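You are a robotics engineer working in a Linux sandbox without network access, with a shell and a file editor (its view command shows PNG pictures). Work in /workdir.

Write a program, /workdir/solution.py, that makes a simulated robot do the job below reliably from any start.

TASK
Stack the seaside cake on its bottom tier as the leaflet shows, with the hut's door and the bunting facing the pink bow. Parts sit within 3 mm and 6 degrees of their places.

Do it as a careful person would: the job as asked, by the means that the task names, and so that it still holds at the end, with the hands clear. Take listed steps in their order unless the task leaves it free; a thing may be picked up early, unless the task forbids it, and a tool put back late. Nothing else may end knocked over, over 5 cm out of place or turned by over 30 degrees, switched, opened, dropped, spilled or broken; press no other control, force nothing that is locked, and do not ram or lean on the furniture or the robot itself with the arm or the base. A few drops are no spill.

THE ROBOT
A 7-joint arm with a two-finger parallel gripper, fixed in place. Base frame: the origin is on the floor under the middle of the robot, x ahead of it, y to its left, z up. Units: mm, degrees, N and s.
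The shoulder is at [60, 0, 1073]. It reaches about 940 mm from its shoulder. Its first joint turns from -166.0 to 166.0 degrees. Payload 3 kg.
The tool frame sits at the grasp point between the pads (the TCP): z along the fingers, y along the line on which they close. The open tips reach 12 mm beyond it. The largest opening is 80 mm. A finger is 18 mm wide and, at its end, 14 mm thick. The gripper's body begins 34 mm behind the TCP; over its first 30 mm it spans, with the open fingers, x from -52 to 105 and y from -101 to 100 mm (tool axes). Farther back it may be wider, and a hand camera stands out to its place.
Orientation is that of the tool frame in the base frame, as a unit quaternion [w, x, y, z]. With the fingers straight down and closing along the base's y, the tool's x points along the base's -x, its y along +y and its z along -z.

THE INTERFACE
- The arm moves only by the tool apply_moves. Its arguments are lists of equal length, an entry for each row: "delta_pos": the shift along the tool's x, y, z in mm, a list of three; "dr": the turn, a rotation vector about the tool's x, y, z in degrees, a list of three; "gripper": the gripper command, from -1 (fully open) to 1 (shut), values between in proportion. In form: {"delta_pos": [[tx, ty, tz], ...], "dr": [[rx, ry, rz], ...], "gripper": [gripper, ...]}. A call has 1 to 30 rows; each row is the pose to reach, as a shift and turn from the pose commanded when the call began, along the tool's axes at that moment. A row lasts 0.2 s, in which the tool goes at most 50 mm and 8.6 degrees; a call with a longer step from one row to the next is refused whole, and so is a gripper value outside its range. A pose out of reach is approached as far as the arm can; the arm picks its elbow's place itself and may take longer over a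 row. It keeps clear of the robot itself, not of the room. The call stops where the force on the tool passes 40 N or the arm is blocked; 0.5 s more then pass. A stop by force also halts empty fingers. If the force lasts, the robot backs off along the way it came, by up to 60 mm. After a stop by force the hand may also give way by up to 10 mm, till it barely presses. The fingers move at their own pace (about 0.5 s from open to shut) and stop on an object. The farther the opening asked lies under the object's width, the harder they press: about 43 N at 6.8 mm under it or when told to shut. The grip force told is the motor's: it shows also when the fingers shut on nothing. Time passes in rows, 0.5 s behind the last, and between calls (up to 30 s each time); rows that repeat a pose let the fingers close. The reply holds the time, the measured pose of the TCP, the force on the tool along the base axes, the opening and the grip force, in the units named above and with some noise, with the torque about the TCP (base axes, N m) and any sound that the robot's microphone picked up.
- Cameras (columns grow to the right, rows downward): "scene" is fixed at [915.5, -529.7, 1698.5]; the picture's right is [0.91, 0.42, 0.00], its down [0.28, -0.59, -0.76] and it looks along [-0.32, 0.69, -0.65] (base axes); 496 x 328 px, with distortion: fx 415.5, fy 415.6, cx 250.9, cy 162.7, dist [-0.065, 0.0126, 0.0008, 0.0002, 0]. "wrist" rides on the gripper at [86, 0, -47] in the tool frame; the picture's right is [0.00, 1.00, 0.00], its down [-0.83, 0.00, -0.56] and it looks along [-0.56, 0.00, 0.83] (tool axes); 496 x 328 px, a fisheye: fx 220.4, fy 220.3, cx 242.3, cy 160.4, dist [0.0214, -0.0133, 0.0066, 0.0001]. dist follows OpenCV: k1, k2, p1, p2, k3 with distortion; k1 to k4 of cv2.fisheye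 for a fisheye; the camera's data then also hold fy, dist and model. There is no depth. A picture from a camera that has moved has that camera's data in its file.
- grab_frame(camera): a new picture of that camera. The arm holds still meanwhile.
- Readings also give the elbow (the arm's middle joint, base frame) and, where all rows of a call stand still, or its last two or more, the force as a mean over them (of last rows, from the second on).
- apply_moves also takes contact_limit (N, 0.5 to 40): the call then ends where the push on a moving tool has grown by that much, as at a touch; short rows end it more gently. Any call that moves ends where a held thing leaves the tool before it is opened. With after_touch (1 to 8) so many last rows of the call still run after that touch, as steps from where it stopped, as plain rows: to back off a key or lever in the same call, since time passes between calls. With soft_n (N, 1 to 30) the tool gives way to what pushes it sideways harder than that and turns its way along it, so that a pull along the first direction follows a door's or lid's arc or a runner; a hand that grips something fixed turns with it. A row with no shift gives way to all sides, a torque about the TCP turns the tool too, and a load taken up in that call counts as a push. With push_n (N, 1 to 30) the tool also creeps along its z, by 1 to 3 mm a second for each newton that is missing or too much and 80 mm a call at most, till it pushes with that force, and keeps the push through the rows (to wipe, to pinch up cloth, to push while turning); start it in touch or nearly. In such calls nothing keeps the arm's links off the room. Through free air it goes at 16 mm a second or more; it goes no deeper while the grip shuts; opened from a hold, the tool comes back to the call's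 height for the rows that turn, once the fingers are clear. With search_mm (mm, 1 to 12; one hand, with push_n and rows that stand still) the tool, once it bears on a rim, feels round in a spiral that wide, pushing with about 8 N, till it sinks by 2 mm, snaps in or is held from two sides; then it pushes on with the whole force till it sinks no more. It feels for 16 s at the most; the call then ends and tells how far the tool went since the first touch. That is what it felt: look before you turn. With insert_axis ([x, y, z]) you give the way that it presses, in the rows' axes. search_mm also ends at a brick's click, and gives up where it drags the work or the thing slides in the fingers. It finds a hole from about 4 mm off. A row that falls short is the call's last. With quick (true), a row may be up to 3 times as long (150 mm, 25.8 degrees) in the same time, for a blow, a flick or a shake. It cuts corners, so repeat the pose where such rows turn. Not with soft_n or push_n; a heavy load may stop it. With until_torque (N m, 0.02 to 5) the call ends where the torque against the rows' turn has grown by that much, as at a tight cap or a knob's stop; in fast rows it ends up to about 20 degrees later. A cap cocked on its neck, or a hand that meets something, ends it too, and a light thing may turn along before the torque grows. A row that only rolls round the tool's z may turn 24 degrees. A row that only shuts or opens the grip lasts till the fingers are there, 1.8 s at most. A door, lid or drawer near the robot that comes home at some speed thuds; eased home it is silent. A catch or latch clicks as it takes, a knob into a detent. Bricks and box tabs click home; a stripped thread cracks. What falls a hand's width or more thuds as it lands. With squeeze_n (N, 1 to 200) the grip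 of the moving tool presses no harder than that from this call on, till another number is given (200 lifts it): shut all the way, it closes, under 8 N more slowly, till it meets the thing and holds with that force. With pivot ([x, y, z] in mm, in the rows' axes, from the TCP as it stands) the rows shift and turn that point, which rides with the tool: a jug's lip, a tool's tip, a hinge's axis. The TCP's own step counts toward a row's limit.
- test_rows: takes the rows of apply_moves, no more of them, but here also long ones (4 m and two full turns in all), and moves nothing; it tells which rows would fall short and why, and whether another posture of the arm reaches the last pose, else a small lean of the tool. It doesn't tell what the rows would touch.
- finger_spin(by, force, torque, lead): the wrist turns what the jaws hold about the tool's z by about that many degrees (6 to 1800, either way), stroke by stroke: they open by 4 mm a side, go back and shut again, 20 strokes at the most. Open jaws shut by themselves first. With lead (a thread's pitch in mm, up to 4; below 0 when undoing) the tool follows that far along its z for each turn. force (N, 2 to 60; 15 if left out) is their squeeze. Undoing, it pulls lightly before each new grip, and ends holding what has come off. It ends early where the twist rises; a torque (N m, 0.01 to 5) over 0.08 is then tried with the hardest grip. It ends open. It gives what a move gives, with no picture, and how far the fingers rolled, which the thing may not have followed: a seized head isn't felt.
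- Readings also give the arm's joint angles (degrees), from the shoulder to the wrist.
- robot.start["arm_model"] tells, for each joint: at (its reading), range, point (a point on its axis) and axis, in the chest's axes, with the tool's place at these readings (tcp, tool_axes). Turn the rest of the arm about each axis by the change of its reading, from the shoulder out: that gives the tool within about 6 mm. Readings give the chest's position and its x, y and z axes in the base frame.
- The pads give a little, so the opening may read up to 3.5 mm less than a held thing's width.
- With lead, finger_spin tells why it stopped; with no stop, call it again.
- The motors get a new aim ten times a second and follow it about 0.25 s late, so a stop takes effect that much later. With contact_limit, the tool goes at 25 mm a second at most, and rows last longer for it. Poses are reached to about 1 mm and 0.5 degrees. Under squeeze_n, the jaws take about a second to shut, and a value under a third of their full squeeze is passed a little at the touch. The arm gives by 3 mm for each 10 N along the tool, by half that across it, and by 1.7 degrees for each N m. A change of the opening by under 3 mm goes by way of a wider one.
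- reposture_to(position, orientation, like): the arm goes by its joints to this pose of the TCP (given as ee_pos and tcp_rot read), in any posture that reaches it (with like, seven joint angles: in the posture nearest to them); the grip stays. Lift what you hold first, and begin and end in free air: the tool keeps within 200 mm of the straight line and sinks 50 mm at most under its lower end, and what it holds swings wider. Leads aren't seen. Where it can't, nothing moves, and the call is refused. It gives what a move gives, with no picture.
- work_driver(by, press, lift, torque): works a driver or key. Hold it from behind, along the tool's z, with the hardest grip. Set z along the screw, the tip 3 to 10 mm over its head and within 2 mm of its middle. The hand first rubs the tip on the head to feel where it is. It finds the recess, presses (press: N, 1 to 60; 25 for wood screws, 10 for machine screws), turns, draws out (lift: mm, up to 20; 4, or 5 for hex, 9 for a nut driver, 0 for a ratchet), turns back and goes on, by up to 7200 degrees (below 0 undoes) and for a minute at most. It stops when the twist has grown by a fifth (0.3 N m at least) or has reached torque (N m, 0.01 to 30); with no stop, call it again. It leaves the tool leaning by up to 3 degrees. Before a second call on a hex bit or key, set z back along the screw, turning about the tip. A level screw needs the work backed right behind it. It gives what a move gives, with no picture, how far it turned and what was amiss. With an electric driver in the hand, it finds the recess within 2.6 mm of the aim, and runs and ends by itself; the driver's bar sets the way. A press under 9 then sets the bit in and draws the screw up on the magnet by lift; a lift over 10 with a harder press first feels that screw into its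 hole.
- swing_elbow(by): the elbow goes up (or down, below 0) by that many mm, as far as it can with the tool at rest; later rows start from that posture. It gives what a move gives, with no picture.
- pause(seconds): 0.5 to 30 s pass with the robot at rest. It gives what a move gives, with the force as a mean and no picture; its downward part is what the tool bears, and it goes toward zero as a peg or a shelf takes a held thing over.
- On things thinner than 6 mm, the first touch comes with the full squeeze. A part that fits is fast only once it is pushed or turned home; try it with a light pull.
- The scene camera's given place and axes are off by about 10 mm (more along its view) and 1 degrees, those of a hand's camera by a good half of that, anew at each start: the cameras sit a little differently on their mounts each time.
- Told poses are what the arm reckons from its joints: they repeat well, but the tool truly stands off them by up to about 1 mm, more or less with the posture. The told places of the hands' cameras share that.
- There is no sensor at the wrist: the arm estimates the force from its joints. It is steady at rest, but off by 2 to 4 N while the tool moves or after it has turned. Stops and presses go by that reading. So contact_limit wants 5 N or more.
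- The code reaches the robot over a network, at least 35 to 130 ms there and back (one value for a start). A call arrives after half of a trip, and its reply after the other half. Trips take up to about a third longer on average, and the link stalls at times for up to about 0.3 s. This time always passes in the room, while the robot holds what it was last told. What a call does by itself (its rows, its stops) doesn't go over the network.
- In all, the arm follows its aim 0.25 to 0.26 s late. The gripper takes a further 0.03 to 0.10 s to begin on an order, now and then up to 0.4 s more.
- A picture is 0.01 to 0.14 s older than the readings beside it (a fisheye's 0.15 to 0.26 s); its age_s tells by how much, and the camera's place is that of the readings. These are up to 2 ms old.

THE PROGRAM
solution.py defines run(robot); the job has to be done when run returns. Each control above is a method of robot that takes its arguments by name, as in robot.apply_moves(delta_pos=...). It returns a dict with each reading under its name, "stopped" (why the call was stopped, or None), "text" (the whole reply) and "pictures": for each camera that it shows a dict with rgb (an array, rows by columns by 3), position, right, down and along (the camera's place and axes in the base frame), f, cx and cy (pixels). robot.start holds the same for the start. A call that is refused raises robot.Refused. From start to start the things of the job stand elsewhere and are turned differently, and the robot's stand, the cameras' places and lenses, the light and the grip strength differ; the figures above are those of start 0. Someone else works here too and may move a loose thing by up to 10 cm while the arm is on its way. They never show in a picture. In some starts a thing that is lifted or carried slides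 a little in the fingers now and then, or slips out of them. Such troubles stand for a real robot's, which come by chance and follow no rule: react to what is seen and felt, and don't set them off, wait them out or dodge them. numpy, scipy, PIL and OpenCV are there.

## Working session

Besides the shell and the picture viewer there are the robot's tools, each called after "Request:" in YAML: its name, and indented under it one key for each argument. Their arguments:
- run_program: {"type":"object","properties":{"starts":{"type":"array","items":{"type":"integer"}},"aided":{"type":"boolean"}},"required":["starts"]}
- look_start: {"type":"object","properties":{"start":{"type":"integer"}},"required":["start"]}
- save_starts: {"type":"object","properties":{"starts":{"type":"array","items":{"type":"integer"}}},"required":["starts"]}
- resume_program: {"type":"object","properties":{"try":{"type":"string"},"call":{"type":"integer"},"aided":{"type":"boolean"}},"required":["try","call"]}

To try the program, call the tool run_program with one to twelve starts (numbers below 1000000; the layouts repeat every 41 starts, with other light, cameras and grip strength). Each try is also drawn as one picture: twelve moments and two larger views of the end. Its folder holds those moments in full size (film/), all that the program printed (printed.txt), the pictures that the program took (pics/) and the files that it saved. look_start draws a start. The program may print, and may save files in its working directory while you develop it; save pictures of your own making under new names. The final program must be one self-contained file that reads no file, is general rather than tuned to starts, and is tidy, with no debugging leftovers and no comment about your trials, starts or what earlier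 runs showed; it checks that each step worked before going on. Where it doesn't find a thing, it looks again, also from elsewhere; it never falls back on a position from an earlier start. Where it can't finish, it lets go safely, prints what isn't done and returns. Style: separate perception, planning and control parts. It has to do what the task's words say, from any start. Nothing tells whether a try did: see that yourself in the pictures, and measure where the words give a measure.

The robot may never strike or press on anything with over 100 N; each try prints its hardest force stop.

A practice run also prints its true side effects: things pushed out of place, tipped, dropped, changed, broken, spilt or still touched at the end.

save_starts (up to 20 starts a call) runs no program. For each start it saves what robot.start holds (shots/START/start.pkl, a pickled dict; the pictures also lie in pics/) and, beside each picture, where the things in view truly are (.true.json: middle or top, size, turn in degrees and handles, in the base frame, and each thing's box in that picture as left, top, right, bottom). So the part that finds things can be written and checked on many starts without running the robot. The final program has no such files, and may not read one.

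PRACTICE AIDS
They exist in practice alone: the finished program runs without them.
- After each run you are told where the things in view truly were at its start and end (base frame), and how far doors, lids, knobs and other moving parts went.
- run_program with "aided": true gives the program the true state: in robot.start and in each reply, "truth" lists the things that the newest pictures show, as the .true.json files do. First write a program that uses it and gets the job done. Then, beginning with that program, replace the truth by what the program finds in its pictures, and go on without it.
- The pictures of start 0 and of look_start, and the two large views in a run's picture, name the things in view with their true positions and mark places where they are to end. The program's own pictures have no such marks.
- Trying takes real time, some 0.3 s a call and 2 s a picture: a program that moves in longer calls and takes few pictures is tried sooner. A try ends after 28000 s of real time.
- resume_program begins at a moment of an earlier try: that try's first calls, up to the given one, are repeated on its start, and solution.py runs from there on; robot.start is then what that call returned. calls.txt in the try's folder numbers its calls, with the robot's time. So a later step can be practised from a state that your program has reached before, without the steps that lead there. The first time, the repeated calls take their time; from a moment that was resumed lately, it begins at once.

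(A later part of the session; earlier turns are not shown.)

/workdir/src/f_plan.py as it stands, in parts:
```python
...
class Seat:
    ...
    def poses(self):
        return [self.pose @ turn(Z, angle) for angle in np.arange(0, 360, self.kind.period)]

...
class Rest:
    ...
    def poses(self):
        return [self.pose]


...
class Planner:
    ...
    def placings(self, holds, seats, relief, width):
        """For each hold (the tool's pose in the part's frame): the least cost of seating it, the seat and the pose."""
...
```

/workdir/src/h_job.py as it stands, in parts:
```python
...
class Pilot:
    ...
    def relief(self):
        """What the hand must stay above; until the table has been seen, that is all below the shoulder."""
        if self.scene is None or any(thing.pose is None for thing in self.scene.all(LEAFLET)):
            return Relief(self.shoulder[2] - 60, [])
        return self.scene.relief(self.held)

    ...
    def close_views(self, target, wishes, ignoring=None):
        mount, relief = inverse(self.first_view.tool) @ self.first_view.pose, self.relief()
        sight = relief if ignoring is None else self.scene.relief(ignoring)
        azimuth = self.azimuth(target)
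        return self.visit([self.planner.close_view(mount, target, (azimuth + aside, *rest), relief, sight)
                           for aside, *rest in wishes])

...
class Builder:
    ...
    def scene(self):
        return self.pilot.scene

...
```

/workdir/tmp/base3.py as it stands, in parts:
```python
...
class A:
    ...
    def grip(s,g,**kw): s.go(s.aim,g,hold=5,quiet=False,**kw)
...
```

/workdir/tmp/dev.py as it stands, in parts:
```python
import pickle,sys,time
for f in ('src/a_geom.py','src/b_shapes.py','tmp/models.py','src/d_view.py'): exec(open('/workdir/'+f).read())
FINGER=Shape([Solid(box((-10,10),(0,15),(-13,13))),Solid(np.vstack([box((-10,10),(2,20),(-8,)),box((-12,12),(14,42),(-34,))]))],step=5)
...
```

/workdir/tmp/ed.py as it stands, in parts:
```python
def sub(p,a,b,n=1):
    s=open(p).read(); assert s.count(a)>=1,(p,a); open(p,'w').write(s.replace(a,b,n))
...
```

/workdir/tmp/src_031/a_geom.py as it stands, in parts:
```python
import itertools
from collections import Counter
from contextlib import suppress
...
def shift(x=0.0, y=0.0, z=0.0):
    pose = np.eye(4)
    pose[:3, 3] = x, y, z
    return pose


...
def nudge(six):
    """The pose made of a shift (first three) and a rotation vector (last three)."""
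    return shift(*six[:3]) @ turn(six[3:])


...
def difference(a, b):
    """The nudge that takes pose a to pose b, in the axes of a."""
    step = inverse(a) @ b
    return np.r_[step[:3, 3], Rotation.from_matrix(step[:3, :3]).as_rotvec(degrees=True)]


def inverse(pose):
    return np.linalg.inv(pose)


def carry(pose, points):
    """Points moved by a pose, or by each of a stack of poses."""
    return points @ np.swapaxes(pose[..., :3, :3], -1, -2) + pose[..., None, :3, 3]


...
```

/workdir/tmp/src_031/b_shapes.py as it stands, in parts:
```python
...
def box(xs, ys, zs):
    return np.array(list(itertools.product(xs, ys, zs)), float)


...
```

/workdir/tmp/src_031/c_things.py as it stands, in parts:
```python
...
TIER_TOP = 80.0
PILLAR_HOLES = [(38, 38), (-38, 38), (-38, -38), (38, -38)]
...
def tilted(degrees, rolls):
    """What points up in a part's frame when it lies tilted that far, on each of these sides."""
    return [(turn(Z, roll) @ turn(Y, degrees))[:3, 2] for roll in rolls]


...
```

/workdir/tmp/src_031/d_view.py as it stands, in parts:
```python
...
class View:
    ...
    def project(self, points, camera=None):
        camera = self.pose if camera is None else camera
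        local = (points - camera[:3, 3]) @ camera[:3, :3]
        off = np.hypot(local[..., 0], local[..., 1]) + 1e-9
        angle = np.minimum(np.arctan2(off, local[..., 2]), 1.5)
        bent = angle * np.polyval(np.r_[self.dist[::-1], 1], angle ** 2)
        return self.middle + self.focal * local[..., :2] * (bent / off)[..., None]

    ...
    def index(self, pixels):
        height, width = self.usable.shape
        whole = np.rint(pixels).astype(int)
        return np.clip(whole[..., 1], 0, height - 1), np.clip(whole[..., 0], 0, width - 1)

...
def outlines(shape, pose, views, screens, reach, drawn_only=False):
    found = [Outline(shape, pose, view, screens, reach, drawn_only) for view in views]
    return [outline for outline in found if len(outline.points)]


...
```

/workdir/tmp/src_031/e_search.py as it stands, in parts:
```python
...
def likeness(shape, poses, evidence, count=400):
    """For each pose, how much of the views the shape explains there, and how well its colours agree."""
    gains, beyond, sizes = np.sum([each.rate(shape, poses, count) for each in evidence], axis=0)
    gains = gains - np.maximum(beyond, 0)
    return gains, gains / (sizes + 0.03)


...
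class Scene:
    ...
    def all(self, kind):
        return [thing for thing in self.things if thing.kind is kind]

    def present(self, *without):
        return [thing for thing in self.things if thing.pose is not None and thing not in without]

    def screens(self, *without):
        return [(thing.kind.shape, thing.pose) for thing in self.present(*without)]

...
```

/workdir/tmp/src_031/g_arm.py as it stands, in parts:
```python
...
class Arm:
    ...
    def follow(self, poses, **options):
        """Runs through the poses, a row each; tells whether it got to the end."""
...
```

```bash
cd /workdir; cat src/c_things.py; cat tmp/rnd2.py
```

```text
def upright_patch(xs, zs, y):
    return np.array([(xs[0], y, zs[0]), (xs[1], y, zs[0]), (xs[1], y, zs[1]), (xs[0], y, zs[1])], float)


def cake(radius, bottom, top, fillet, sides):
    arc = [(radius - fillet * (1 - np.cos(a)), top - fillet * (1 - np.sin(a))) for a in np.radians([0, 30, 60, 90])]
    return lathe([(radius, bottom), *arc], sides=sides)


# Each thing has its origin under its middle and its front towards -y.
TIER_TOP = 80.0
PILLAR_HOLES = [(38, 38), (-38, 38), (-38, -38), (38, -38)]
BALL_HOLE = (69, 0)
BALL_MIDDLE = 30.8


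def tier_shape():
    holes = [Mark(circle(9, (x, y, TIER_TOP)), Z, 3) for x, y in PILLAR_HOLES]
    holes.append(Mark(turn(Z, 45)[:3, :3].dot(circle(7.35, (0, 0, TIER_TOP), 4).T).T, Z, 3))
    holes.append(Mark(circle(3, (*BALL_HOLE, TIER_TOP), 16), Z, 6))
    return Shape([Solid(cake(90, 8, TIER_TOP, 5, 72), weight=0.3),
                  Solid(lathe([(109.5, 0), (109.5, 8)], sides=72), weight=0.3)], holes, step=2)


def hut_shape():
    solids = [Solid(prism([(-18, 16), (18, 16), (18, 50.9), (0, 66.8), (-18, 50.9)], (-16, 16)), "pink"),
              Solid(box((-4.7, 4.7), (-4.7, 4.7), (0, 16)))]
    marks = [Mark(upright_patch((-7.2, 7.2), (16, 42), -16.5), -Y, 1, "blue"),
             Mark(circle(4.2, (0, -16.5, 52.5), 16, X, Z), -Y, 1, "yellow")]
    for side in (-1, 1):
        roof = [(0, 70.5), (22.4 * side, 50.8), (20.6 * side, 48.7), (0, 66.8)]
        solids.append(Solid(prism(roof, (-18.1, 18.1)), "lime"))
        marks.append(Mark(upright_patch((7.7 * side, 12.9 * side), (16, 50.9), -16), -Y, 0.5, "white"))
    return Shape(solids, marks)


def ball_shape():
    stripes = [Solid(sphere(14.1, (0, 0, BALL_MIDDLE), np.linspace(45 * k, 45 * k + 45, 4), 13), colour)
               for k, colour in enumerate(["red", "white", "yellow", "white"] * 2)]
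    return Shape([*stripes, Solid(lathe([(1.6, 0), (2.6, 1.5), (2.6, 17.7)], sides=16))])


def pillar_shape():
    collar = [(9.6 + 3.5 * np.cos(a), 41.7 + 4.3 * np.sin(a)) for a in np.radians(np.arange(-90, 91, 22.5))]
    return Shape([Solid(lathe([(7.2, 0), (8.7, 2), (8.7, 37.4)])), Solid(lathe(collar, sides=24), weight=0.5),
                  Solid(lathe([(9.6, 46), (9.6, 104.4)]), weight=0.6), Solid(lathe([(12.5, 104.4), (12.5, 115.5)]))],
                 [Mark(circle(5.3, (0, 0, 115.5), 24), Z, 2)])


def plate_shape():
    angles = np.linspace(0, 2 * np.pi, 128, endpoint=False)[:, None]
    rim = circle(70.4 + 2.6 * np.abs(np.cos(8 * angles)), (0, 0, 0), 128)
    solids = [Solid(lathe([(70.4, 9), (70.4, 13.5)], sides=48), weight=0),
              Solid(lathe([(6, 13.5), (6, 42), (1.5, 47)], sides=24))]
    solids += [Solid(lathe([(5, 0), (5, 9)], x, y, 12), weight=0) for x, y in PILLAR_HOLES]
    return Shape(solids, [Mark(rim + 13.5 * Z, Z), Mark(rim + 9 * Z, Z, 0.3)], step=2)


def top_tier_shape():
    tower = np.linspace((12, 62.2), (10.1, 96.3), 5)
    solids = [Solid(lathe(tower[k:k + 2], sides=24), "white" if k % 2 else "red") for k in range(4)]
    solids += [Solid(cake(50, 0, 62.2, 6, 48), "sky", 0.7), Solid(lathe([(13, 96.3), (13, 99.3)], sides=24), "red"),
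               Solid(lathe([(7.2, 99.3), (7.2, 106.3)], sides=16), "yellow", 0.5),
               Solid(lathe([(9.1, 106.3), (0, 112)], sides=16), "red")]
    return Shape(solids, [Mark(circle(2.6, (x, 0, 62.2), 16), Z, 5) for x in (-34, 34)])


def arch_shape():
    solids = [Solid(box((-34, 34), (-2.25, 2.25), (92.4, 99.9)), "wood")]
    for x in (-34, 34):
        solids += [Solid(lathe([(2.4, 0), (2.4, 102)], x, sides=16), "wood"), Solid(sphere(4, (x, 0, 105.2)), "pink")]
    flag = np.array([(-5.65, 92.4), (5.65, 92.4), (5.65, 79.6), (0, 72.2), (-5.65, 79.6)])
    solids += [Solid(prism(flag + (x, 0), (-0.4, 0.4)), colour, 0.5)
               for x, colour in zip(range(-24, 25, 12), ["yellow", "blue", "pink", "blue", "yellow"])]
    return Shape(solids)


def leaflet_shape():
    page = prism([(-96.5, 0), (54, 265.5), (56, 265.5), (-94.5, 0)], (-210, 210))[:, [1, 0, 2]]
    return Shape([Solid(page), Solid(page + 2 * Y, "wood", weight=0)], step=8)


FINGER = Shape([Solid(box((-10, 10), (0, 15), (-13, 13))),
                Solid(np.vstack([box((-10, 10), (2, 20), (-8,)), box((-12, 12), (14, 42), (-34,))]))], step=5)


@dataclass
class Grip:
    """The tool's pose in a part's frame, the part's width there, and how unwelcome that hold is."""
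    pose: np.ndarray
    width: float
    cost: float


def grips(point, width, azimuths, leans, cost=0.0, short=0.0, frame=np.eye(4)):
    """Holds round a point of a part; short keeps the fingers back by that much."""
    return [Grip(frame @ tool_pose(point, azimuth, lean) @ shift(z=-short), width, cost)
            for azimuth in azimuths for lean in leans]


def either_way(first, last):
    return [sign * lean for sign in (-1, 1) for lean in range(first, last + 1, 6)]


def tilted(degrees, rolls):
    """What points up in a part's frame when it lies tilted that far, on each of these sides."""
    return [(turn(Z, roll) @ turn(Y, degrees))[:3, 2] for roll in rolls]


ALL_ROUND = range(0, 360, 15)
ANY_LEAN = range(-90, 91, 6)


@dataclass(eq=False)
class Kind:
    name: str
    shape: Shape
    period: float = 360.0  # the turn about its z after which it fits its place again
    peg: float = 0.0  # how deep it sinks into its place
    grips: list = field(default_factory=list)
    lying: list = field(default_factory=list)
    wobble: float = 3.0  # how far its tilt may differ from that of the nearest way to rest
    sockets: list = field(default_factory=list)  # the kinds that it bears, and where


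HUT = Kind("beach hut", hut_shape(), 360, 16,
           grips((0, 0, 42), 32, (0, 180), ANY_LEAN) + grips((0, 0, 50.8), 44, (90, 270), ANY_LEAN, cost=4)
           + grips((0, 0, 58), 35, (0, 180), ANY_LEAN, cost=4)
           + grips((0, 0, 29), 36, (90, 270), either_way(54, 90), short=6)
           + grips((0, 0, 4), 9.4, range(0, 360, 90), either_way(90, 132), cost=6, short=3),
           tilted(83, (0, 180)) + tilted(86, (90, 270)) + tilted(138.7, (0, 180)))
BALL = Kind("beach ball", ball_shape(), 15, 18, grips((0, 0, BALL_MIDDLE), 28, ALL_ROUND, ANY_LEAN, short=5)
            + grips((0, 0, BALL_MIDDLE), 28, ALL_ROUND, ANY_LEAN, cost=4, short=7.5),
            tilted(70, range(0, 180, 30)) + tilted(100, range(0, 180, 45)), wobble=15)
PILLAR = Kind("cake pillar", pillar_shape(), 15, 38, grips((0, 0, 109), 25, ALL_ROUND, ANY_LEAN)
              + grips((0, 0, 109), 25, (0, 180), ANY_LEAN, cost=1, short=7)
              + grips((0, 0, 74), 19.2, (0, 180), either_way(60, 120), cost=3, short=6)
              + grips((0, 0, 18), 17.4, (0, 180), either_way(78, 132), cost=6, short=6), tilted(90.5, (0,)))
ARCH = Kind("bunting arch", arch_shape(), 180, 20, grips((0, 0, 97), 4, (0, 180), range(-30, 31, 6))
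            + [grip for x in (-34, 34) for grip in grips((x, 0, 58), 4.8, (90, 270), (-90, 90), cost=4, short=12)],
            tilted(89, (90, 270)))
TOP_TIER = Kind("top tier", top_tier_shape(), 180, 33.5, grips((0, 0, 83), 21.5, ALL_ROUND, range(-66, 67, 6))
                + grips((-31, 0, 0), 62, (90, 270), range(-48, 49, 6), cost=6, short=36, frame=turn(Y, 90)),
                tilted(90, (0,)), sockets=[(ARCH, shift(z=62.2 - ARCH.peg))])
PLATE = Kind("separator plate", plate_shape(), 22.5, 9, grips((0, 0, 32), 12, ALL_ROUND, range(-42, 43, 6)),
             sockets=[(TOP_TIER, shift(z=13.5))])
TIER = Kind("bottom tier", tier_shape(),
            sockets=[(HUT, shift(z=TIER_TOP - HUT.peg)), (BALL, shift(*BALL_HOLE, TIER_TOP - BALL.peg)),
                     *[(PILLAR, shift(x, y, TIER_TOP - PILLAR.peg)) for x, y in PILLAR_HOLES], (PLATE, shift(z=148.3))])
FOAM = Kind("foam block", Shape([Solid(box((-75, 75), (-65, 65), (0, 24.5)), "foam")], step=4), 180,
            sockets=[(ARCH, turn(Z, side) @ shift(y=38.3, z=4)) for side in (0, 180)])
RACK = Kind("pillar block", Shape([Solid(box((-58, 58), (-58, 58), (0, 30.5)), "wood")], step=4), 90,
            sockets=[(PILLAR, shift(x, y, 4)) for x in (-32, 32) for y in (-32, 32)])
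LEAFLET = Kind("leaflet", leaflet_shape())
PARTS = (HUT, BALL, PILLAR, PLATE, TOP_TIER, ARCH)
ROUND = (BALL, PILLAR, PLATE, TOP_TIER)
ARCH_PLAY = 2.3  # how far the arch can lean either way in its holes


def nearest_rest(kind, pose):
    """What would point up in the part's frame if it settled from this pose on a level surface."""
    ups = [Z] + [turn(Z, roll)[:3, :3] @ up for up in kind.lying for roll in range(0, 360, 3 if kind in ROUND else 360)]
    return max(ups, key=lambda up: up @ pose[2, :3])


@dataclass(eq=False)
class Thing:
    kind: Kind
    pose: np.ndarray = None  # None while it isn't known

    @property
    def middle(self):
        return carry(self.pose, self.kind.shape.centre[None])[0]

    @property
    def tilt(self):
        return angle_between(self.pose[:3, 2], Z)
import sys; A=sys.argv[1:]; sys.argv=sys.argv[:1]
exec(open('/workdir/tmp/why.py').read().replace('A=sys.argv[1:]; ','').split('\nif A:')[0])
def setup(seed,kinds):
    rng=np.random.default_rng(seed); n=int(rng.integers(40)); kind=KINDS[kinds[seed%len(kinds)]]; sc=scene_of(n); seats=recipe(sc)
    idx=[i for i,s in enumerate(seats) if s.kind is kind]; k=idx[int(rng.integers(len(idx)))]; used=[]
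    for s in seats[:k]:
        t=[t for t in sc.all(s.kind) if t not in used][0]; used.append(t); t.pose=s.pose; s.filled=t
    th=[t for t in sc.all(kind) if t not in used][0]; rel=sc.relief(th); m=th.middle.copy()
    while True:
        u=rng.uniform(); a=rng.uniform(0,6.3); xy=(m*(1-u)+sc.tier.middle*u)[:2]+rng.uniform(10,110)*np.array([np.cos(a),np.sin(a)])
        lay(sc,th,kind.lying[int(rng.integers(min(4,len(kind.lying))))] if kind.lying else Z,xy,rng.uniform(0,360))
        P=carry(th.pose,np.vstack([kind.shape.skin,kind.shape.corners])); P[:,2]=sc.table
        if rel.gaps(P,2).min()>-1 and sc.beyond_table(P).max()<0: break
    return n,sc,th,[s for s in seats if s.kind is kind and not s.filled],[t for t in sc.things if t not in used and t is not th and t.kind in PARTS]
if __name__=='__main__':
    ims=[]; C=Counter()
    for seed in eval(A[0]):
        n,sc,th,seats,loose=setup(seed,A[1].split(',')); P=planner(n); log=[]; t0=time.time(); pic=plan_pic(sc,400); res='loop'
        for k in range(6):
            g,pl=P.transfer(sc,th,seats)
            if g: res='ok'; log.append('seat' if pl[0] is seats else 'park'); break
            has=bool(P.grasps(th,sc.relief(th)))
            if k==0:
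                bl=[t.kind.name for t in loose if np.linalg.norm(t.middle-th.middle)<220 and P.grasps(th,sc.relief(th,t))] if not has else ['HASGRASP']; log.append(bl)
            r=P.rake(sc,th)
            if not r: res='stuck'; break
            s=(r[1]-r[0])[:3,3]; th.pose=shift(*(s-7*unit(s)))@th.pose; log.append('rake%.0f'%(np.linalg.norm(s)-7))
        C[th.kind.name,res]+=1
        if len(log)>1 or res!='ok': print(seed,'L%d'%n,th.kind.name,res,log,'%.0fs'%(time.time()-t0),flush=True)
        if res!='ok' and len(ims)<12: cv2.putText(pic,str(seed),(5,25),0,0.8,(255,255,255),2); ims.append(pic); sheet(ims,4,'/workdir/tmp/s_%s.png'%A[2])
    print(sorted(C.items()))
```

```bash
cd /workdir; cat src/b_shapes.py src/d_view.py; cat src/[a-z]_*.py | awk 'length>120' | wc -l; cat src/[a-z]_*.py | awk '{print length}' | sort -n | tail -3
```

```text
# ----------------------------------------------------------------------------
# Shapes: every thing is a union of convex solids, with marks drawn on them
# ----------------------------------------------------------------------------

# log(red / green) and log(blue / green) in white light, how far blur may fade them, and their spread
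COLOURS = {
    "white": (0.0, 0.0, 1.0, 0.035), "table": (-0.17, -0.025, 0.85, 0.035), "sky": (-0.22, 0.11, 0.75, 0.035),
    "lime": (-0.3, -0.9, 0.4, 0.06), "pink": (0.57, 0.38, 0.25, 0.05), "blue": (-0.58, 0.19, 0.45, 0.05),
    "red": (0.85, -0.1, 0.25, 0.05), "yellow": (0.1, -1.25, 0.3, 0.06), "wood": (0.14, -0.22, 0.75, 0.035),
    "foam": (0.04, -0.16, 0.8, 0.03),
}
COLOUR_INDEX = {name: i for i, name in enumerate(COLOURS)}


def circle(radius, centre, sides=32, u=X, v=Y):
    angles = np.linspace(0, 2 * np.pi, sides, endpoint=False)[:, None]
    return np.asarray(centre) + radius * (np.cos(angles) * u + np.sin(angles) * v)


def lathe(profile, x=0.0, y=0.0, sides=32):
    """Corners of an upright turned solid with this (radius, height) profile."""
    return np.vstack([circle(radius, (x, y, z), sides) for radius, z in profile])


def box(xs, ys, zs):
    return np.array(list(itertools.product(xs, ys, zs)), float)


def prism(outline, ys):
    """Corners of an (x, z) outline drawn out along y."""
    return np.array([(x, y, z) for x, z in outline for y in ys], float)


def sphere(radius, centre, longitudes=range(0, 360, 30), rings=7):
    down, around = np.meshgrid(np.linspace(0, np.pi, rings), np.radians(list(longitudes)))
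    rays = np.stack([np.sin(down) * np.cos(around), np.sin(down) * np.sin(around), np.cos(down)], -1)
    return np.asarray(centre) + radius * rays.reshape(-1, 3)


def spread_out(points, count):
    """Picks points so that each is as far as can be from those before it."""
    picks, gaps = [], np.full(len(points), np.inf)
    for _ in range(count):
        picks.append(gaps.argmax())
        gaps = np.minimum(gaps, np.sum((points - points[picks[-1]]) ** 2, axis=1))
    return picks


class Solid:
    def __init__(self, corners, colour="white", weight=1.0):
        """The weight is how much the solid's edges count when it is fitted to a picture."""
        self.hull = ConvexHull(corners)
        self.planes = np.unique(self.hull.equations.round(5) + 0.0, axis=0)
        self.corners = corners[self.hull.vertices]
        self.centre = (self.corners.min(0) + self.corners.max(0)) / 2
        self.radius = np.linalg.norm(self.corners - self.centre, axis=1).max()
        self.colour, self.weight = COLOUR_INDEX[colour], weight

    def edges(self):
        """Each edge's ends and the normals of the two faces that meet in it."""
        normals = self.hull.equations[:, :3]
        for i, (triangle, neighbours) in enumerate(zip(self.hull.simplices, self.hull.neighbors)):
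            for k, j in enumerate(neighbours):
                if j > i and normals[i] @ normals[j] < 0.99999:
                    yield *self.hull.points[np.delete(triangle, k)], normals[i], normals[j], self.weight

    def distance(self, points):
        """A lower bound of the distance to the solid, negative inside."""
        return (points @ self.planes[:, :3].T + self.planes[:, 3]).max(-1)

    def hits(self, eye, rays):
        """How far from the eye each ray enters the solid; infinite for those that pass it."""
        depths = np.full(len(rays), np.inf)
        towards = self.centre - eye
        near = np.flatnonzero(np.maximum(rays @ towards, 0) ** 2 >= towards @ towards - self.radius ** 2)
        if len(near):
            slope = rays[near] @ self.planes[:, :3].T + 1e-9
            crossing = -(self.planes[:, :3] @ eye + self.planes[:, 3] + 0.15) / slope
            enter, leave = np.where(slope < 0, crossing, 0).max(1), np.where(slope > 0, crossing, np.inf).min(1)
            depths[near] = np.where(enter < leave, enter, np.inf)
        return depths


@dataclass
class Mark:
    """A closed line on a face: the rim of a hole, or a painted patch."""
    outline: np.ndarray
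    normal: np.ndarray
    weight: float = 1.0
    colour: str = ""

    def edges(self):
        for a, b in zip(self.outline, np.roll(self.outline, -1, axis=0)):
            yield a, b, self.normal, self.normal, self.weight


class Shape:
    """Solids and marks, sampled along their edges and over their surface."""

    def __init__(self, solids, marks=(), step=1.5):
        self.solids, self.marks, self.step = solids, marks, step
        self.corners = np.vstack([solid.corners for solid in solids])
        self.corners = self.corners[ConvexHull(self.corners).vertices]
        self.centre = (self.corners.min(0) + self.corners.max(0)) / 2
        self.radius = np.linalg.norm(self.corners - self.centre, axis=1).max()
        self._sample_edges()
        self._sample_surface()

    def distance(self, points):
        return np.min([solid.distance(points) for solid in self.solids], axis=0)

    def _sample_edges(self):
        rows = []
        for source in [*self.solids, *self.marks]:
            for a, b, first, second, weight in source.edges():
                length = np.linalg.norm(b - a)
                count = max(1, round(length / self.step))
                rows += [np.r_[a + (b - a) * (k + 0.5) / count, unit(b - a), first, second,
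                               weight * length / count / self.step, isinstance(source, Mark)] for k in range(count)]
        rows = np.array(rows)
        rows = rows[(self.distance(rows[:, :3]) > -0.15) & (rows[:, 12] > 0)]
        self.edge_points, self.tangents, self.first, self.second = np.split(rows[:, :12], 4, axis=1)
        self.edge_weights, self.drawn = rows[:, 12], rows[:, 13] > 0
        self.sharp = self.drawn | (np.sum(self.first * self.second, axis=1) < 0.8)

    def _sample_surface(self, count=400):
        random = np.random.default_rng(0)
        faces = np.vstack([solid.hull.points[solid.hull.simplices] for solid in self.solids])
        normals = np.vstack([solid.hull.equations[:, :3] for solid in self.solids])
        colours = np.concatenate([[solid.colour] * len(solid.hull.simplices) for solid in self.solids])
        areas = np.linalg.norm(np.cross(faces[:, 1] - faces[:, 0], faces[:, 2] - faces[:, 0]), axis=1)
        picks = random.choice(len(faces), 10 * count, p=areas / areas.sum())
        points = np.einsum("nk,nkd->nd", random.dirichlet(np.ones(3), len(picks)), faces[picks])
        bare = np.flatnonzero(self.distance(points + 0.3 * normals[picks]) > 0.1)
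        bare = bare[spread_out((points + 0.04 * self.radius * normals[picks])[bare], count)]
        self.skin, self.skin_normals, self.skin_colours = points[bare], normals[picks[bare]], colours[picks[bare]]
        for mark in self.marks:
            if mark.colour:
                near = (self.skin > mark.outline.min(0) - 0.7 * np.abs(mark.normal)).all(1) \
                    & (self.skin < mark.outline.max(0) + 0.7 * np.abs(mark.normal)).all(1)
                self.skin_colours[near] = COLOUR_INDEX[mark.colour]

# ----------------------------------------------------------------------------
# Perception: pictures, and shapes fitted to them
# ----------------------------------------------------------------------------

class Optics:
    """What has been learnt about the hand camera: its true seat and its colour cast."""

    def __init__(self):
        self.correction = np.eye(4)
        self.cast = np.zeros(2)


class View:
    """A hand camera's picture, with the tool's pose and opening when it was taken."""

    def __init__(self, picture, tool, opening, optics):
        self.tool, self.opening, self.optics = tool, opening, optics
        self.told = shift(*picture["position"])
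        axes = np.stack([picture["right"], picture["down"], picture["along"]], axis=1)
        self.told[:3, :3] = Rotation.from_matrix(axes).as_matrix()
        self.focal = np.array([picture["f"], picture["fy"]])
        self.middle = np.array([picture["cx"], picture["cy"]])
        self.dist = np.array(picture["dist"], float)
        rgb = picture["rgb"].astype(np.float32)
        red, green, blue = cv2.split(rgb)
        self.tones = cv2.merge([(red + green + blue) / 3, 0.7 * (red - green), 0.7 * (blue - green)])
        logs = np.log(cv2.GaussianBlur(rgb, (0, 0), 0.8) + 6)
        self.chroma = logs[..., [0, 2]] - logs[..., [1]]
        self.usable = self._usable()

    @property
    def pose(self):
        return self.told @ self.optics.correction

    @property
    def eye(self):
        return self.pose[:3, 3]

    def _usable(self):
        """Pixels inside the lens's image circle."""
        rows, columns = np.indices(self.tones.shape[:2])
        inside = np.hypot(columns - self.middle[0], rows - self.middle[1]) < 0.95 * self.tones.shape[1] / 2
        return cv2.erode(inside.astype(np.float32), np.ones((5, 5)), borderValue=0)

    def project(self, points, camera=None):
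        camera = self.pose if camera is None else camera
        local = (points - camera[:3, 3]) @ camera[:3, :3]
        off = np.hypot(local[..., 0], local[..., 1]) + 1e-9
        angle = np.minimum(np.arctan2(off, local[..., 2]), 1.5)
        bent = angle * np.polyval(np.r_[self.dist[::-1], 1], angle ** 2)
        return self.middle + self.focal * local[..., :2] * (bent / off)[..., None]

    def rays(self, pixels):
        plane = (pixels - self.middle) / self.focal
        bent = np.linalg.norm(plane, axis=-1, keepdims=True) + 1e-9
        angle = bent
        for _ in range(4):
            angle = bent / np.polyval(np.r_[self.dist[::-1], 1], angle ** 2)
        return np.concatenate([plane / bent * np.sin(angle), np.cos(angle)], -1) @ self.pose[:3, :3].T

    def on_plane(self, pixels, height):
        """Where the pixels' rays meet a level plane; rays that hardly fall are left out."""
        rays = self.rays(pixels)
        rays = rays[rays[:, 2] < -0.25]
        return self.eye + rays * (height - self.eye[2]) / rays[:, 2:]

    def colours(self):
        """For each pixel, the logarithm of the chance of each of COLOURS."""
        chroma, chances = (self.chroma - self.optics.cast).astype(np.float32), []
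        for *pure, faded, spread in COLOURS.values():
            pure = np.float32(pure)
            share = np.clip(chroma @ pure / (pure @ pure + 1e-6), faded, 1)
            gaps = cv2.magnitude(chroma[..., 0] - share * pure[0], chroma[..., 1] - share * pure[1]) / spread
            chances.append(1 / (1 + gaps ** 2 / 4) ** 2)
        chances = np.stack(chances, -1)
        return np.log(chances / chances.sum(-1, keepdims=True) + 0.06)

    def index(self, pixels):
        height, width = self.usable.shape
        whole = np.rint(pixels).astype(int)
        return np.clip(whole[..., 1], 0, height - 1), np.clip(whole[..., 0], 0, width - 1)

    def cast_rays(self, rays, screens):
        """How far the rays go till they meet the fingers or the (shape, pose) screens, and the colours they meet."""
        depths, colours = np.full(len(rays), np.inf), np.full(len(rays), -1)
        fingers = [(FINGER, self.tool @ turn(Z, side) @ shift(y=self.opening / 2)) for side in (0, 180)]
        for shape, pose in [*fingers, *screens]:
            eye, local = (self.eye - pose[:3, 3]) @ pose[:3, :3], rays @ pose[:3, :3]
            for solid in shape.solids:
                hits = solid.hits(eye, local)
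                colours[hits < depths] = solid.colour
                depths = np.minimum(depths, hits)
        return depths, colours

    def sees(self, points, screens):
        """Which points are in the picture and not hidden."""
        depths, _ = self.cast_rays(unit(points - self.eye), screens)
        return (self.usable[self.index(self.project(points))] > 0) & (depths > np.linalg.norm(points - self.eye, axis=1) - 0.5)


class Outline:
    """The edges that a shape should show in a view, and the picture's edges across each of them."""

    def __init__(self, shape, pose, view, screens, reach, drawn_only=False):
        self.view = view
        rays = unit(shape.edge_points - carry(inverse(pose), view.eye[None]))
        first, second = np.sum(rays * shape.first, axis=1), np.sum(rays * shape.second, axis=1)
        shown = (first * second < 0) | (shape.sharp & (np.minimum(first, second) < -0.1))
        shown = np.flatnonzero(shown & shape.drawn if drawn_only else shown)
        shown = shown[view.sees(carry(pose, shape.edge_points[shown]), [(shape, pose), *screens])]
        tangents = np.where(shape.sharp[:, None], shape.tangents, unit(np.cross(shape.first + shape.second, rays)))
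        self.points = shape.edge_points[shown]
        self.pixels = view.project(carry(pose, self.points))
        along = view.project(carry(pose, self.points + 0.1 * tangents[shown])) - self.pixels
        self.weights = shape.edge_weights[shown] * np.minimum(np.linalg.norm(along, axis=1) * 10 * shape.step / 3, 1)
        self.normals = unit(along) @ np.array([[0, 1], [-1, 0]])
        facing = shape.first * np.abs(second)[:, None] + shape.second * np.abs(first)[:, None]
        outside = view.project(carry(pose, self.points + 0.1 * facing[shown])) - self.pixels
        self.outwards = np.sign(np.sum(outside * self.normals, axis=1)) * (first * second < 0)[shown]
        if len(shown):
            self._find_edges(unit(along), reach)

    def _find_edges(self, along, reach):
        steps = np.arange(-reach - 2, reach + 2.1, 0.5)
        line = self.pixels[:, None] + steps[:, None] * self.normals[:, None]
        profile = sum(cv2.remap(self.view.tones, (line + side * along[:, None]).astype(np.float32), None,
                                cv2.INTER_LINEAR, borderMode=cv2.BORDER_REPLICATE) for side in (-1, 0, 1)) / 3
        slope = (profile[:, 3:-1] - profile[:, 1:-3] + profile[:, 4:] - profile[:, :-4]) / 3
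        size = np.linalg.norm(slope, axis=2)
        before, here, after = size[:, :-2], size[:, 1:-1], size[:, 2:]
        peak = (here > before) & (here >= after)
        self.offsets = steps[3:-3] + 0.25 * (before - after) / np.minimum(before - 2 * here + after, -1e-6) * peak
        floor = 2.5 + 0.025 * profile[:, 3:-3, 0]
        self.strengths = peak * here ** 3 / (here ** 3 + floor ** 3)

    def misses(self, pose):
        """How far across its edge each point has moved at another pose, in pixels."""
        return np.sum((self.view.project(carry(pose, self.points)) - self.pixels) * self.normals, axis=1)

    def match(self, misses, blur):
        """How well each point sits on an edge, and where that edge is."""
        votes = self.strengths * np.exp(-0.5 * ((self.offsets - misses[:, None]) / blur) ** 2)
        total = votes.sum(1)
        return total, (votes * self.offsets).sum(1) / (total + 1e-9)


def outlines(shape, pose, views, screens, reach, drawn_only=False):
    found = [Outline(shape, pose, view, screens, reach, drawn_only) for view in views]
    return [outline for outline in found if len(outline.points)]


def edge_support(shape, pose, views, screens=(), drawn_only=False):
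    """The share of the shape's visible edges that the pictures show in the right place."""
    found = outlines(shape, pose, views, screens, 2, drawn_only)
    hits = sum(line.weights @ np.minimum(line.match(np.zeros(len(line.points)), 0.8)[0], 1) for line in found)
    return hits / (sum(line.weights.sum() for line in found) + 3)


def fit(shape, pose, views, freedom, screens=(), frame=None, blurs=(4, 2.5, 1.5, 1, 0.7), expected=None):
    """Moves a shape until its edges lie on those of the pictures.

    freedom: how far it may plausibly be from the expected pose, along and about the axes of the frame
    (by default the base's axes at the shape's middle). blurs: the search's width in pixels, stage by stage.
    """
    expected = pose if expected is None else expected
    frame = shift(*carry(expected, shape.centre[None])[0]) if frame is None else frame
    local = inverse(frame) @ expected
    state = np.r_[difference(frame, pose @ inverse(local)), 0]
    stiffness = np.diag(1 / np.square([*freedom, 0.3]))  # the last unknown: how much the blur swells the outline
    for blur in blurs:
        found = outlines(shape, frame @ nudge(state[:6]) @ local, views, screens, int(2.5 * blur + 1.5))
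        for _ in range(3):
            probes = [frame @ nudge(state[:6] + 0.01 * step) @ local for step in np.vstack([np.zeros(6), np.eye(6)])]
            normal, gradient = stiffness.copy(), -stiffness @ state
            for line in found:
                misses, *moved = [line.misses(probe) for probe in probes]
                slopes = np.vstack([(np.array(moved) - misses) / 0.01, line.outwards])
                misses = misses + state[6] * line.outwards
                total, targets = line.match(misses, blur)
                weights = line.weights * total / (total + 0.25) / max(1.0, blur / 2) ** 2
                normal += (slopes * weights) @ slopes.T
                gradient += (slopes * weights) @ (targets - misses)
            state = state + np.linalg.solve(normal, gradient)
    return frame @ nudge(state[:6]) @ local
15
125
125
127
```

```bash
cd /workdir; grep -n '.\{121,\}' src/*.py | cut -c1-170; python3 -m pyflakes --version 2>&1 | head -1; cat src/[a-z]_*.py > /tmp/all.py; python3 - <<'EOF'
import ast,re
s=open('/tmp/all.py').read(); t=ast.parse(s)
names=[n.name for n in ast.walk(t) if isinstance(n,(ast.FunctionDef,ast.ClassDef))]+[n.id for n in ast.walk(t) if isinstance(n,ast.Name) and isinstance(n.ctx,ast.Store)]+[n.attr for n in ast.walk(t) if isinstance(n,ast.Attribute) and isinstance(n.ctx,ast.Store)]
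print([n for n in set(names) if len(re.findall(r'\b%s\b'%n,s))<2])
for f in ast.walk(t):
    if isinstance(f,ast.FunctionDef):
        loads={n.id for n in ast.walk(f) if isinstance(n,ast.Name) and isinstance(n.ctx,ast.Load)}
        st={n.id for n in ast.walk(f) if isinstance(n,ast.Name) and isinstance(n.ctx,ast.Store)}|{a.arg for a in f.args.args}
        u=st-loads-{'_','self'}
        if u: print(f.name,u)
EOF
grep -n "expected=" src/*.py | cut -c1-120
```

```text
src/d_view.py:99:        return (self.usable[self.index(self.project(points))] > 0) & (depths > np.linalg.norm(points - self.eye, axis=1) - 0.5)
src/e_search.py:178:        rests = [([up for tilt in range(first, first + 60, 15) for up in tilted(tilt, rolls)], 0) for first in (10, 70, 130)]
src/e_search.py:196:    slopes = [(cv2.Sobel(grey, -1, 1, 0) + 1j * cv2.Sobel(grey, -1, 0, 1)) * view.usable for grey, view in zip(greys, views)]
src/e_search.py:274:        places = [base.pose @ local for base in self.present() for kind, local in base.kind.sockets if kind is thing.kind]
src/e_search.py:281:            return [poses[i] for i in np.argsort(-likeness(kind.shape, np.array(poses), evidence)[0])[:4]] if poses else []
src/e_search.py:323:        shown = sum(line.weights.sum() for line in outlines(thing.kind.shape, thing.pose, views, self.screens(thing), 2))
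src/f_plan.py:83:    shell(7, box((-21, 21), (-99, 99), (-34,)), box((-23, 23), (-102, 102), (-44,)), box((-32, 32), (-104, 104), (-100,))),
src/f_plan.py:123:        window = tuple(slice(max(low - 1, 0), min(high + 2, self.CELLS)) for low, high in zip(cells.min(0), cells.max(0)))
src/f_plan.py:206:        relief, holes = scene.relief(thing), [scene.tier.pose @ shift(x, y, TIER_TOP - kind.peg) for x, y in PILLAR_HOLES]
src/f_plan.py:264:    for height, aside in itertools.product((4, 14, 30, 68), np.array([0, -0.3, 0.3, -0.6, 0.6]) * thing.kind.shape.radius):
src/f_plan.py:288:        """Runs of postures that free an arm whose forearm lies behind the mast: swung away, stretched, brought round."""
src/f_plan.py:384:            rated = self.placings(np.array([grip.pose for grip in batch]), seats, relief, max(grip.width for grip in batch))
src/f_plan.py:460:        offsets = [rise * (Z + pull * inwards) for rise in (0, 25, 50, 80, 120, 170, 230, 300) for pull in (0, 0.3, 0.8)]
src/g_arm.py:63:        return self.follow([self.aim @ nudge(way * k / count) for k in range(1, count + 1)] + [target] * settle, **options)
src/h_job.py:160:        views = self.close_views(thing.middle, [(aside, 0, 150 + thing.kind.shape.radius) for aside in (45, -45)], thing)
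python3.13: No module named pyflakes
[]
src/d_view.py:160:def fit(shape, pose, views, freedom, screens=(), frame=None, blurs=(4, 2.5, 1.5, 1, 0.7), expected=Non
```

```bash
cd /workdir; cat > tmp/e1.py <<'EOF'
exec(open('/workdir/tmp/ed.py').read())
d,e,f,g,h='src/d_view.py','src/e_search.py','src/f_plan.py','src/g_arm.py','src/h_job.py'
sub(d,'''        return (self.usable[self.index(self.project(points))] > 0) & (depths > np.linalg.norm(points - self.eye, axis=1) - 0.5)''',
'''        in_picture = self.usable[self.index(self.project(points))] > 0
        return in_picture & (depths > np.linalg.norm(points - self.eye, axis=1) - 0.5)''')
sub(d,', blurs=(4, 2.5, 1.5, 1, 0.7), expected=None):',', blurs=(4, 2.5, 1.5, 1, 0.7)):')
sub(d,'from the expected pose, along','from the given pose, along')
sub(d,'''    expected = pose if expected is None else expected
    frame = shift(*carry(expected, shape.centre[None])[0]) if frame is None else frame
    local = inverse(frame) @ expected
    state = np.r_[difference(frame, pose @ inverse(local)), 0]
''','''    frame = shift(*carry(pose, shape.centre[None])[0]) if frame is None else frame
    local, state = inverse(frame) @ pose, np.zeros(7)
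''')
sub(e,'''        rests = [([up for tilt in range(first, first + 60, 15) for up in tilted(tilt, rolls)], 0) for first in (10, 70, 130)]''',
'''        rests = [([up for tilt in range(first, first + 60, 15) for up in tilted(tilt, rolls)], 0)
                 for first in (10, 70, 130)]''')
sub(e,'''* view.usable for grey, view in zip(greys, views)]''','''* view.usable
              for grey, view in zip(greys, views)]''')
sub(e,'''        places = [base.pose @ local for base in self.present() for kind, local in base.kind.sockets if kind is thing.kind]''',
'''        places = [base.pose @ local for base in self.present()
                  for kind, local in base.kind.sockets if kind is thing.kind]''')
sub(e,'''            return [poses[i] for i in np.argsort(-likeness(kind.shape, np.array(poses), evidence)[0])[:4]] if poses else []''',
'''            gains = likeness(kind.shape, np.array(poses), evidence)[0] if poses else np.zeros(0)
            return [poses[i] for i in np.argsort(-gains)[:4]]''')
sub(e,'''        shown = sum(line.weights.sum() for line in outlines(thing.kind.shape, thing.pose, views, self.screens(thing), 2))''',
'''        lines = outlines(thing.kind.shape, thing.pose, views, self.screens(thing), 2)
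        shown = sum(line.weights.sum() for line in lines)''')
sub(f,'''box((-23, 23), (-102, 102), (-44,)), box((-32, 32), (-104, 104), (-100,))),''','''box((-23, 23), (-102, 102), (-44,)),
          box((-32, 32), (-104, 104), (-100,))),''')
sub(f,'''        window = tuple(slice(max(low - 1, 0), min(high + 2, self.CELLS)) for low, high in zip(cells.min(0), cells.max(0)))''',
'''        window = tuple(map(slice, np.maximum(cells.min(0) - 1, 0), np.minimum(cells.max(0) + 2, self.CELLS)))''')
sub(f,'''        relief, holes = scene.relief(thing), [scene.tier.pose @ shift(x, y, TIER_TOP - kind.peg) for x, y in PILLAR_HOLES]''',
'''        relief = scene.relief(thing)
        holes = [scene.tier.pose @ shift(x, y, TIER_TOP - kind.peg) for x, y in PILLAR_HOLES]''')
sub(f,'''    for height, aside in itertools.product((4, 14, 30, 68), np.array([0, -0.3, 0.3, -0.6, 0.6]) * thing.kind.shape.radius):''',
'''    asides = np.array([0, -0.3, 0.3, -0.6, 0.6]) * thing.kind.shape.radius
    for height, aside in itertools.product((4, 14, 30, 68), asides):''')
sub(f,'Runs of postures that free an arm whose forearm lies behind the mast: swung away, stretched, brought round.','Runs of postures that free a forearm from behind the mast: swung away, stretched, brought round.')
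sub(f,'''            rated = self.placings(np.array([grip.pose for grip in batch]), seats, relief, max(grip.width for grip in batch))''',
'''            holds, width = np.array([grip.pose for grip in batch]), max(grip.width for grip in batch)
            rated = self.placings(holds, seats, relief, width)''')
sub(f,'''        offsets = [rise * (Z + pull * inwards) for rise in (0, 25, 50, 80, 120, 170, 230, 300) for pull in (0, 0.3, 0.8)]
        offsets = np.unique(offsets, axis=0)''','''        rises, pulls = (0, 25, 50, 80, 120, 170, 230, 300), (0, 0.3, 0.8)
        offsets = np.unique([rise * (Z + pull * inwards) for rise in rises for pull in pulls], axis=0)''')
sub(g,'''        return self.follow([self.aim @ nudge(way * k / count) for k in range(1, count + 1)] + [target] * settle, **options)''',
'''        poses = [self.aim @ nudge(way * k / count) for k in range(1, count + 1)]
        return self.follow(poses + [target] * settle, **options)''')
sub(h,'''        views = self.close_views(thing.middle, [(aside, 0, 150 + thing.kind.shape.radius) for aside in (45, -45)], thing)''',
'''        distance = 150 + thing.kind.shape.radius
        views = self.close_views(thing.middle, [(aside, 0, distance) for aside in (45, -45)], thing)''')
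sub('src/a_geom.py','import itertools\n','''"""Stacks the seaside cake as its leaflet shows: hut, ball, four pillars, separator plate, top tier, bunting arch.

Perception fits models of the things to the hand camera's pictures. Planning picks grips and routes that keep clear
of what was seen. Control seats each part by touch, checks it by sight, and looks again after any setback.
"""
import itertools
''')
sub('src/b_shapes.py','# Shapes: every thing','# Models: every thing')
EOF
python3 tmp/e1.py; ./mk.sh; grep -c '.\{121,\}' src/*.py | tr '\n' ' '
cat > tmp/judge.py <<'EOF'
# judges finished runs from the saved results
import sys,glob,os
for d in sorted(glob.glob('/workdir/runs/%s_start*'%sys.argv[1])): print(d, sorted(os.listdir(d)))
EOF
python3 tmp/judge.py 033; cat runs/033_start230/printed.txt
```

```text
1989 /workdir/solution.py
src/a_geom.py:0 src/b_shapes.py:0 src/c_things.py:0 src/d_view.py:0 src/e_search.py:0 src/f_plan.py:0 src/g_arm.py:0 src/h_job.py:0 /workdir/runs/033_start167 ['calls.txt', 'film', 'film.png', 'pics', 'printed.txt', 'solution.py', 'trace.txt', 'views.pkl']
/workdir/runs/033_start230 ['calls.txt', 'film', 'film.png', 'pics', 'printed.txt', 'solution.py', 'trace.txt', 'views.pkl']
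Setback: the cake pillar slipped out of the fingers.
The cake is stacked.
```

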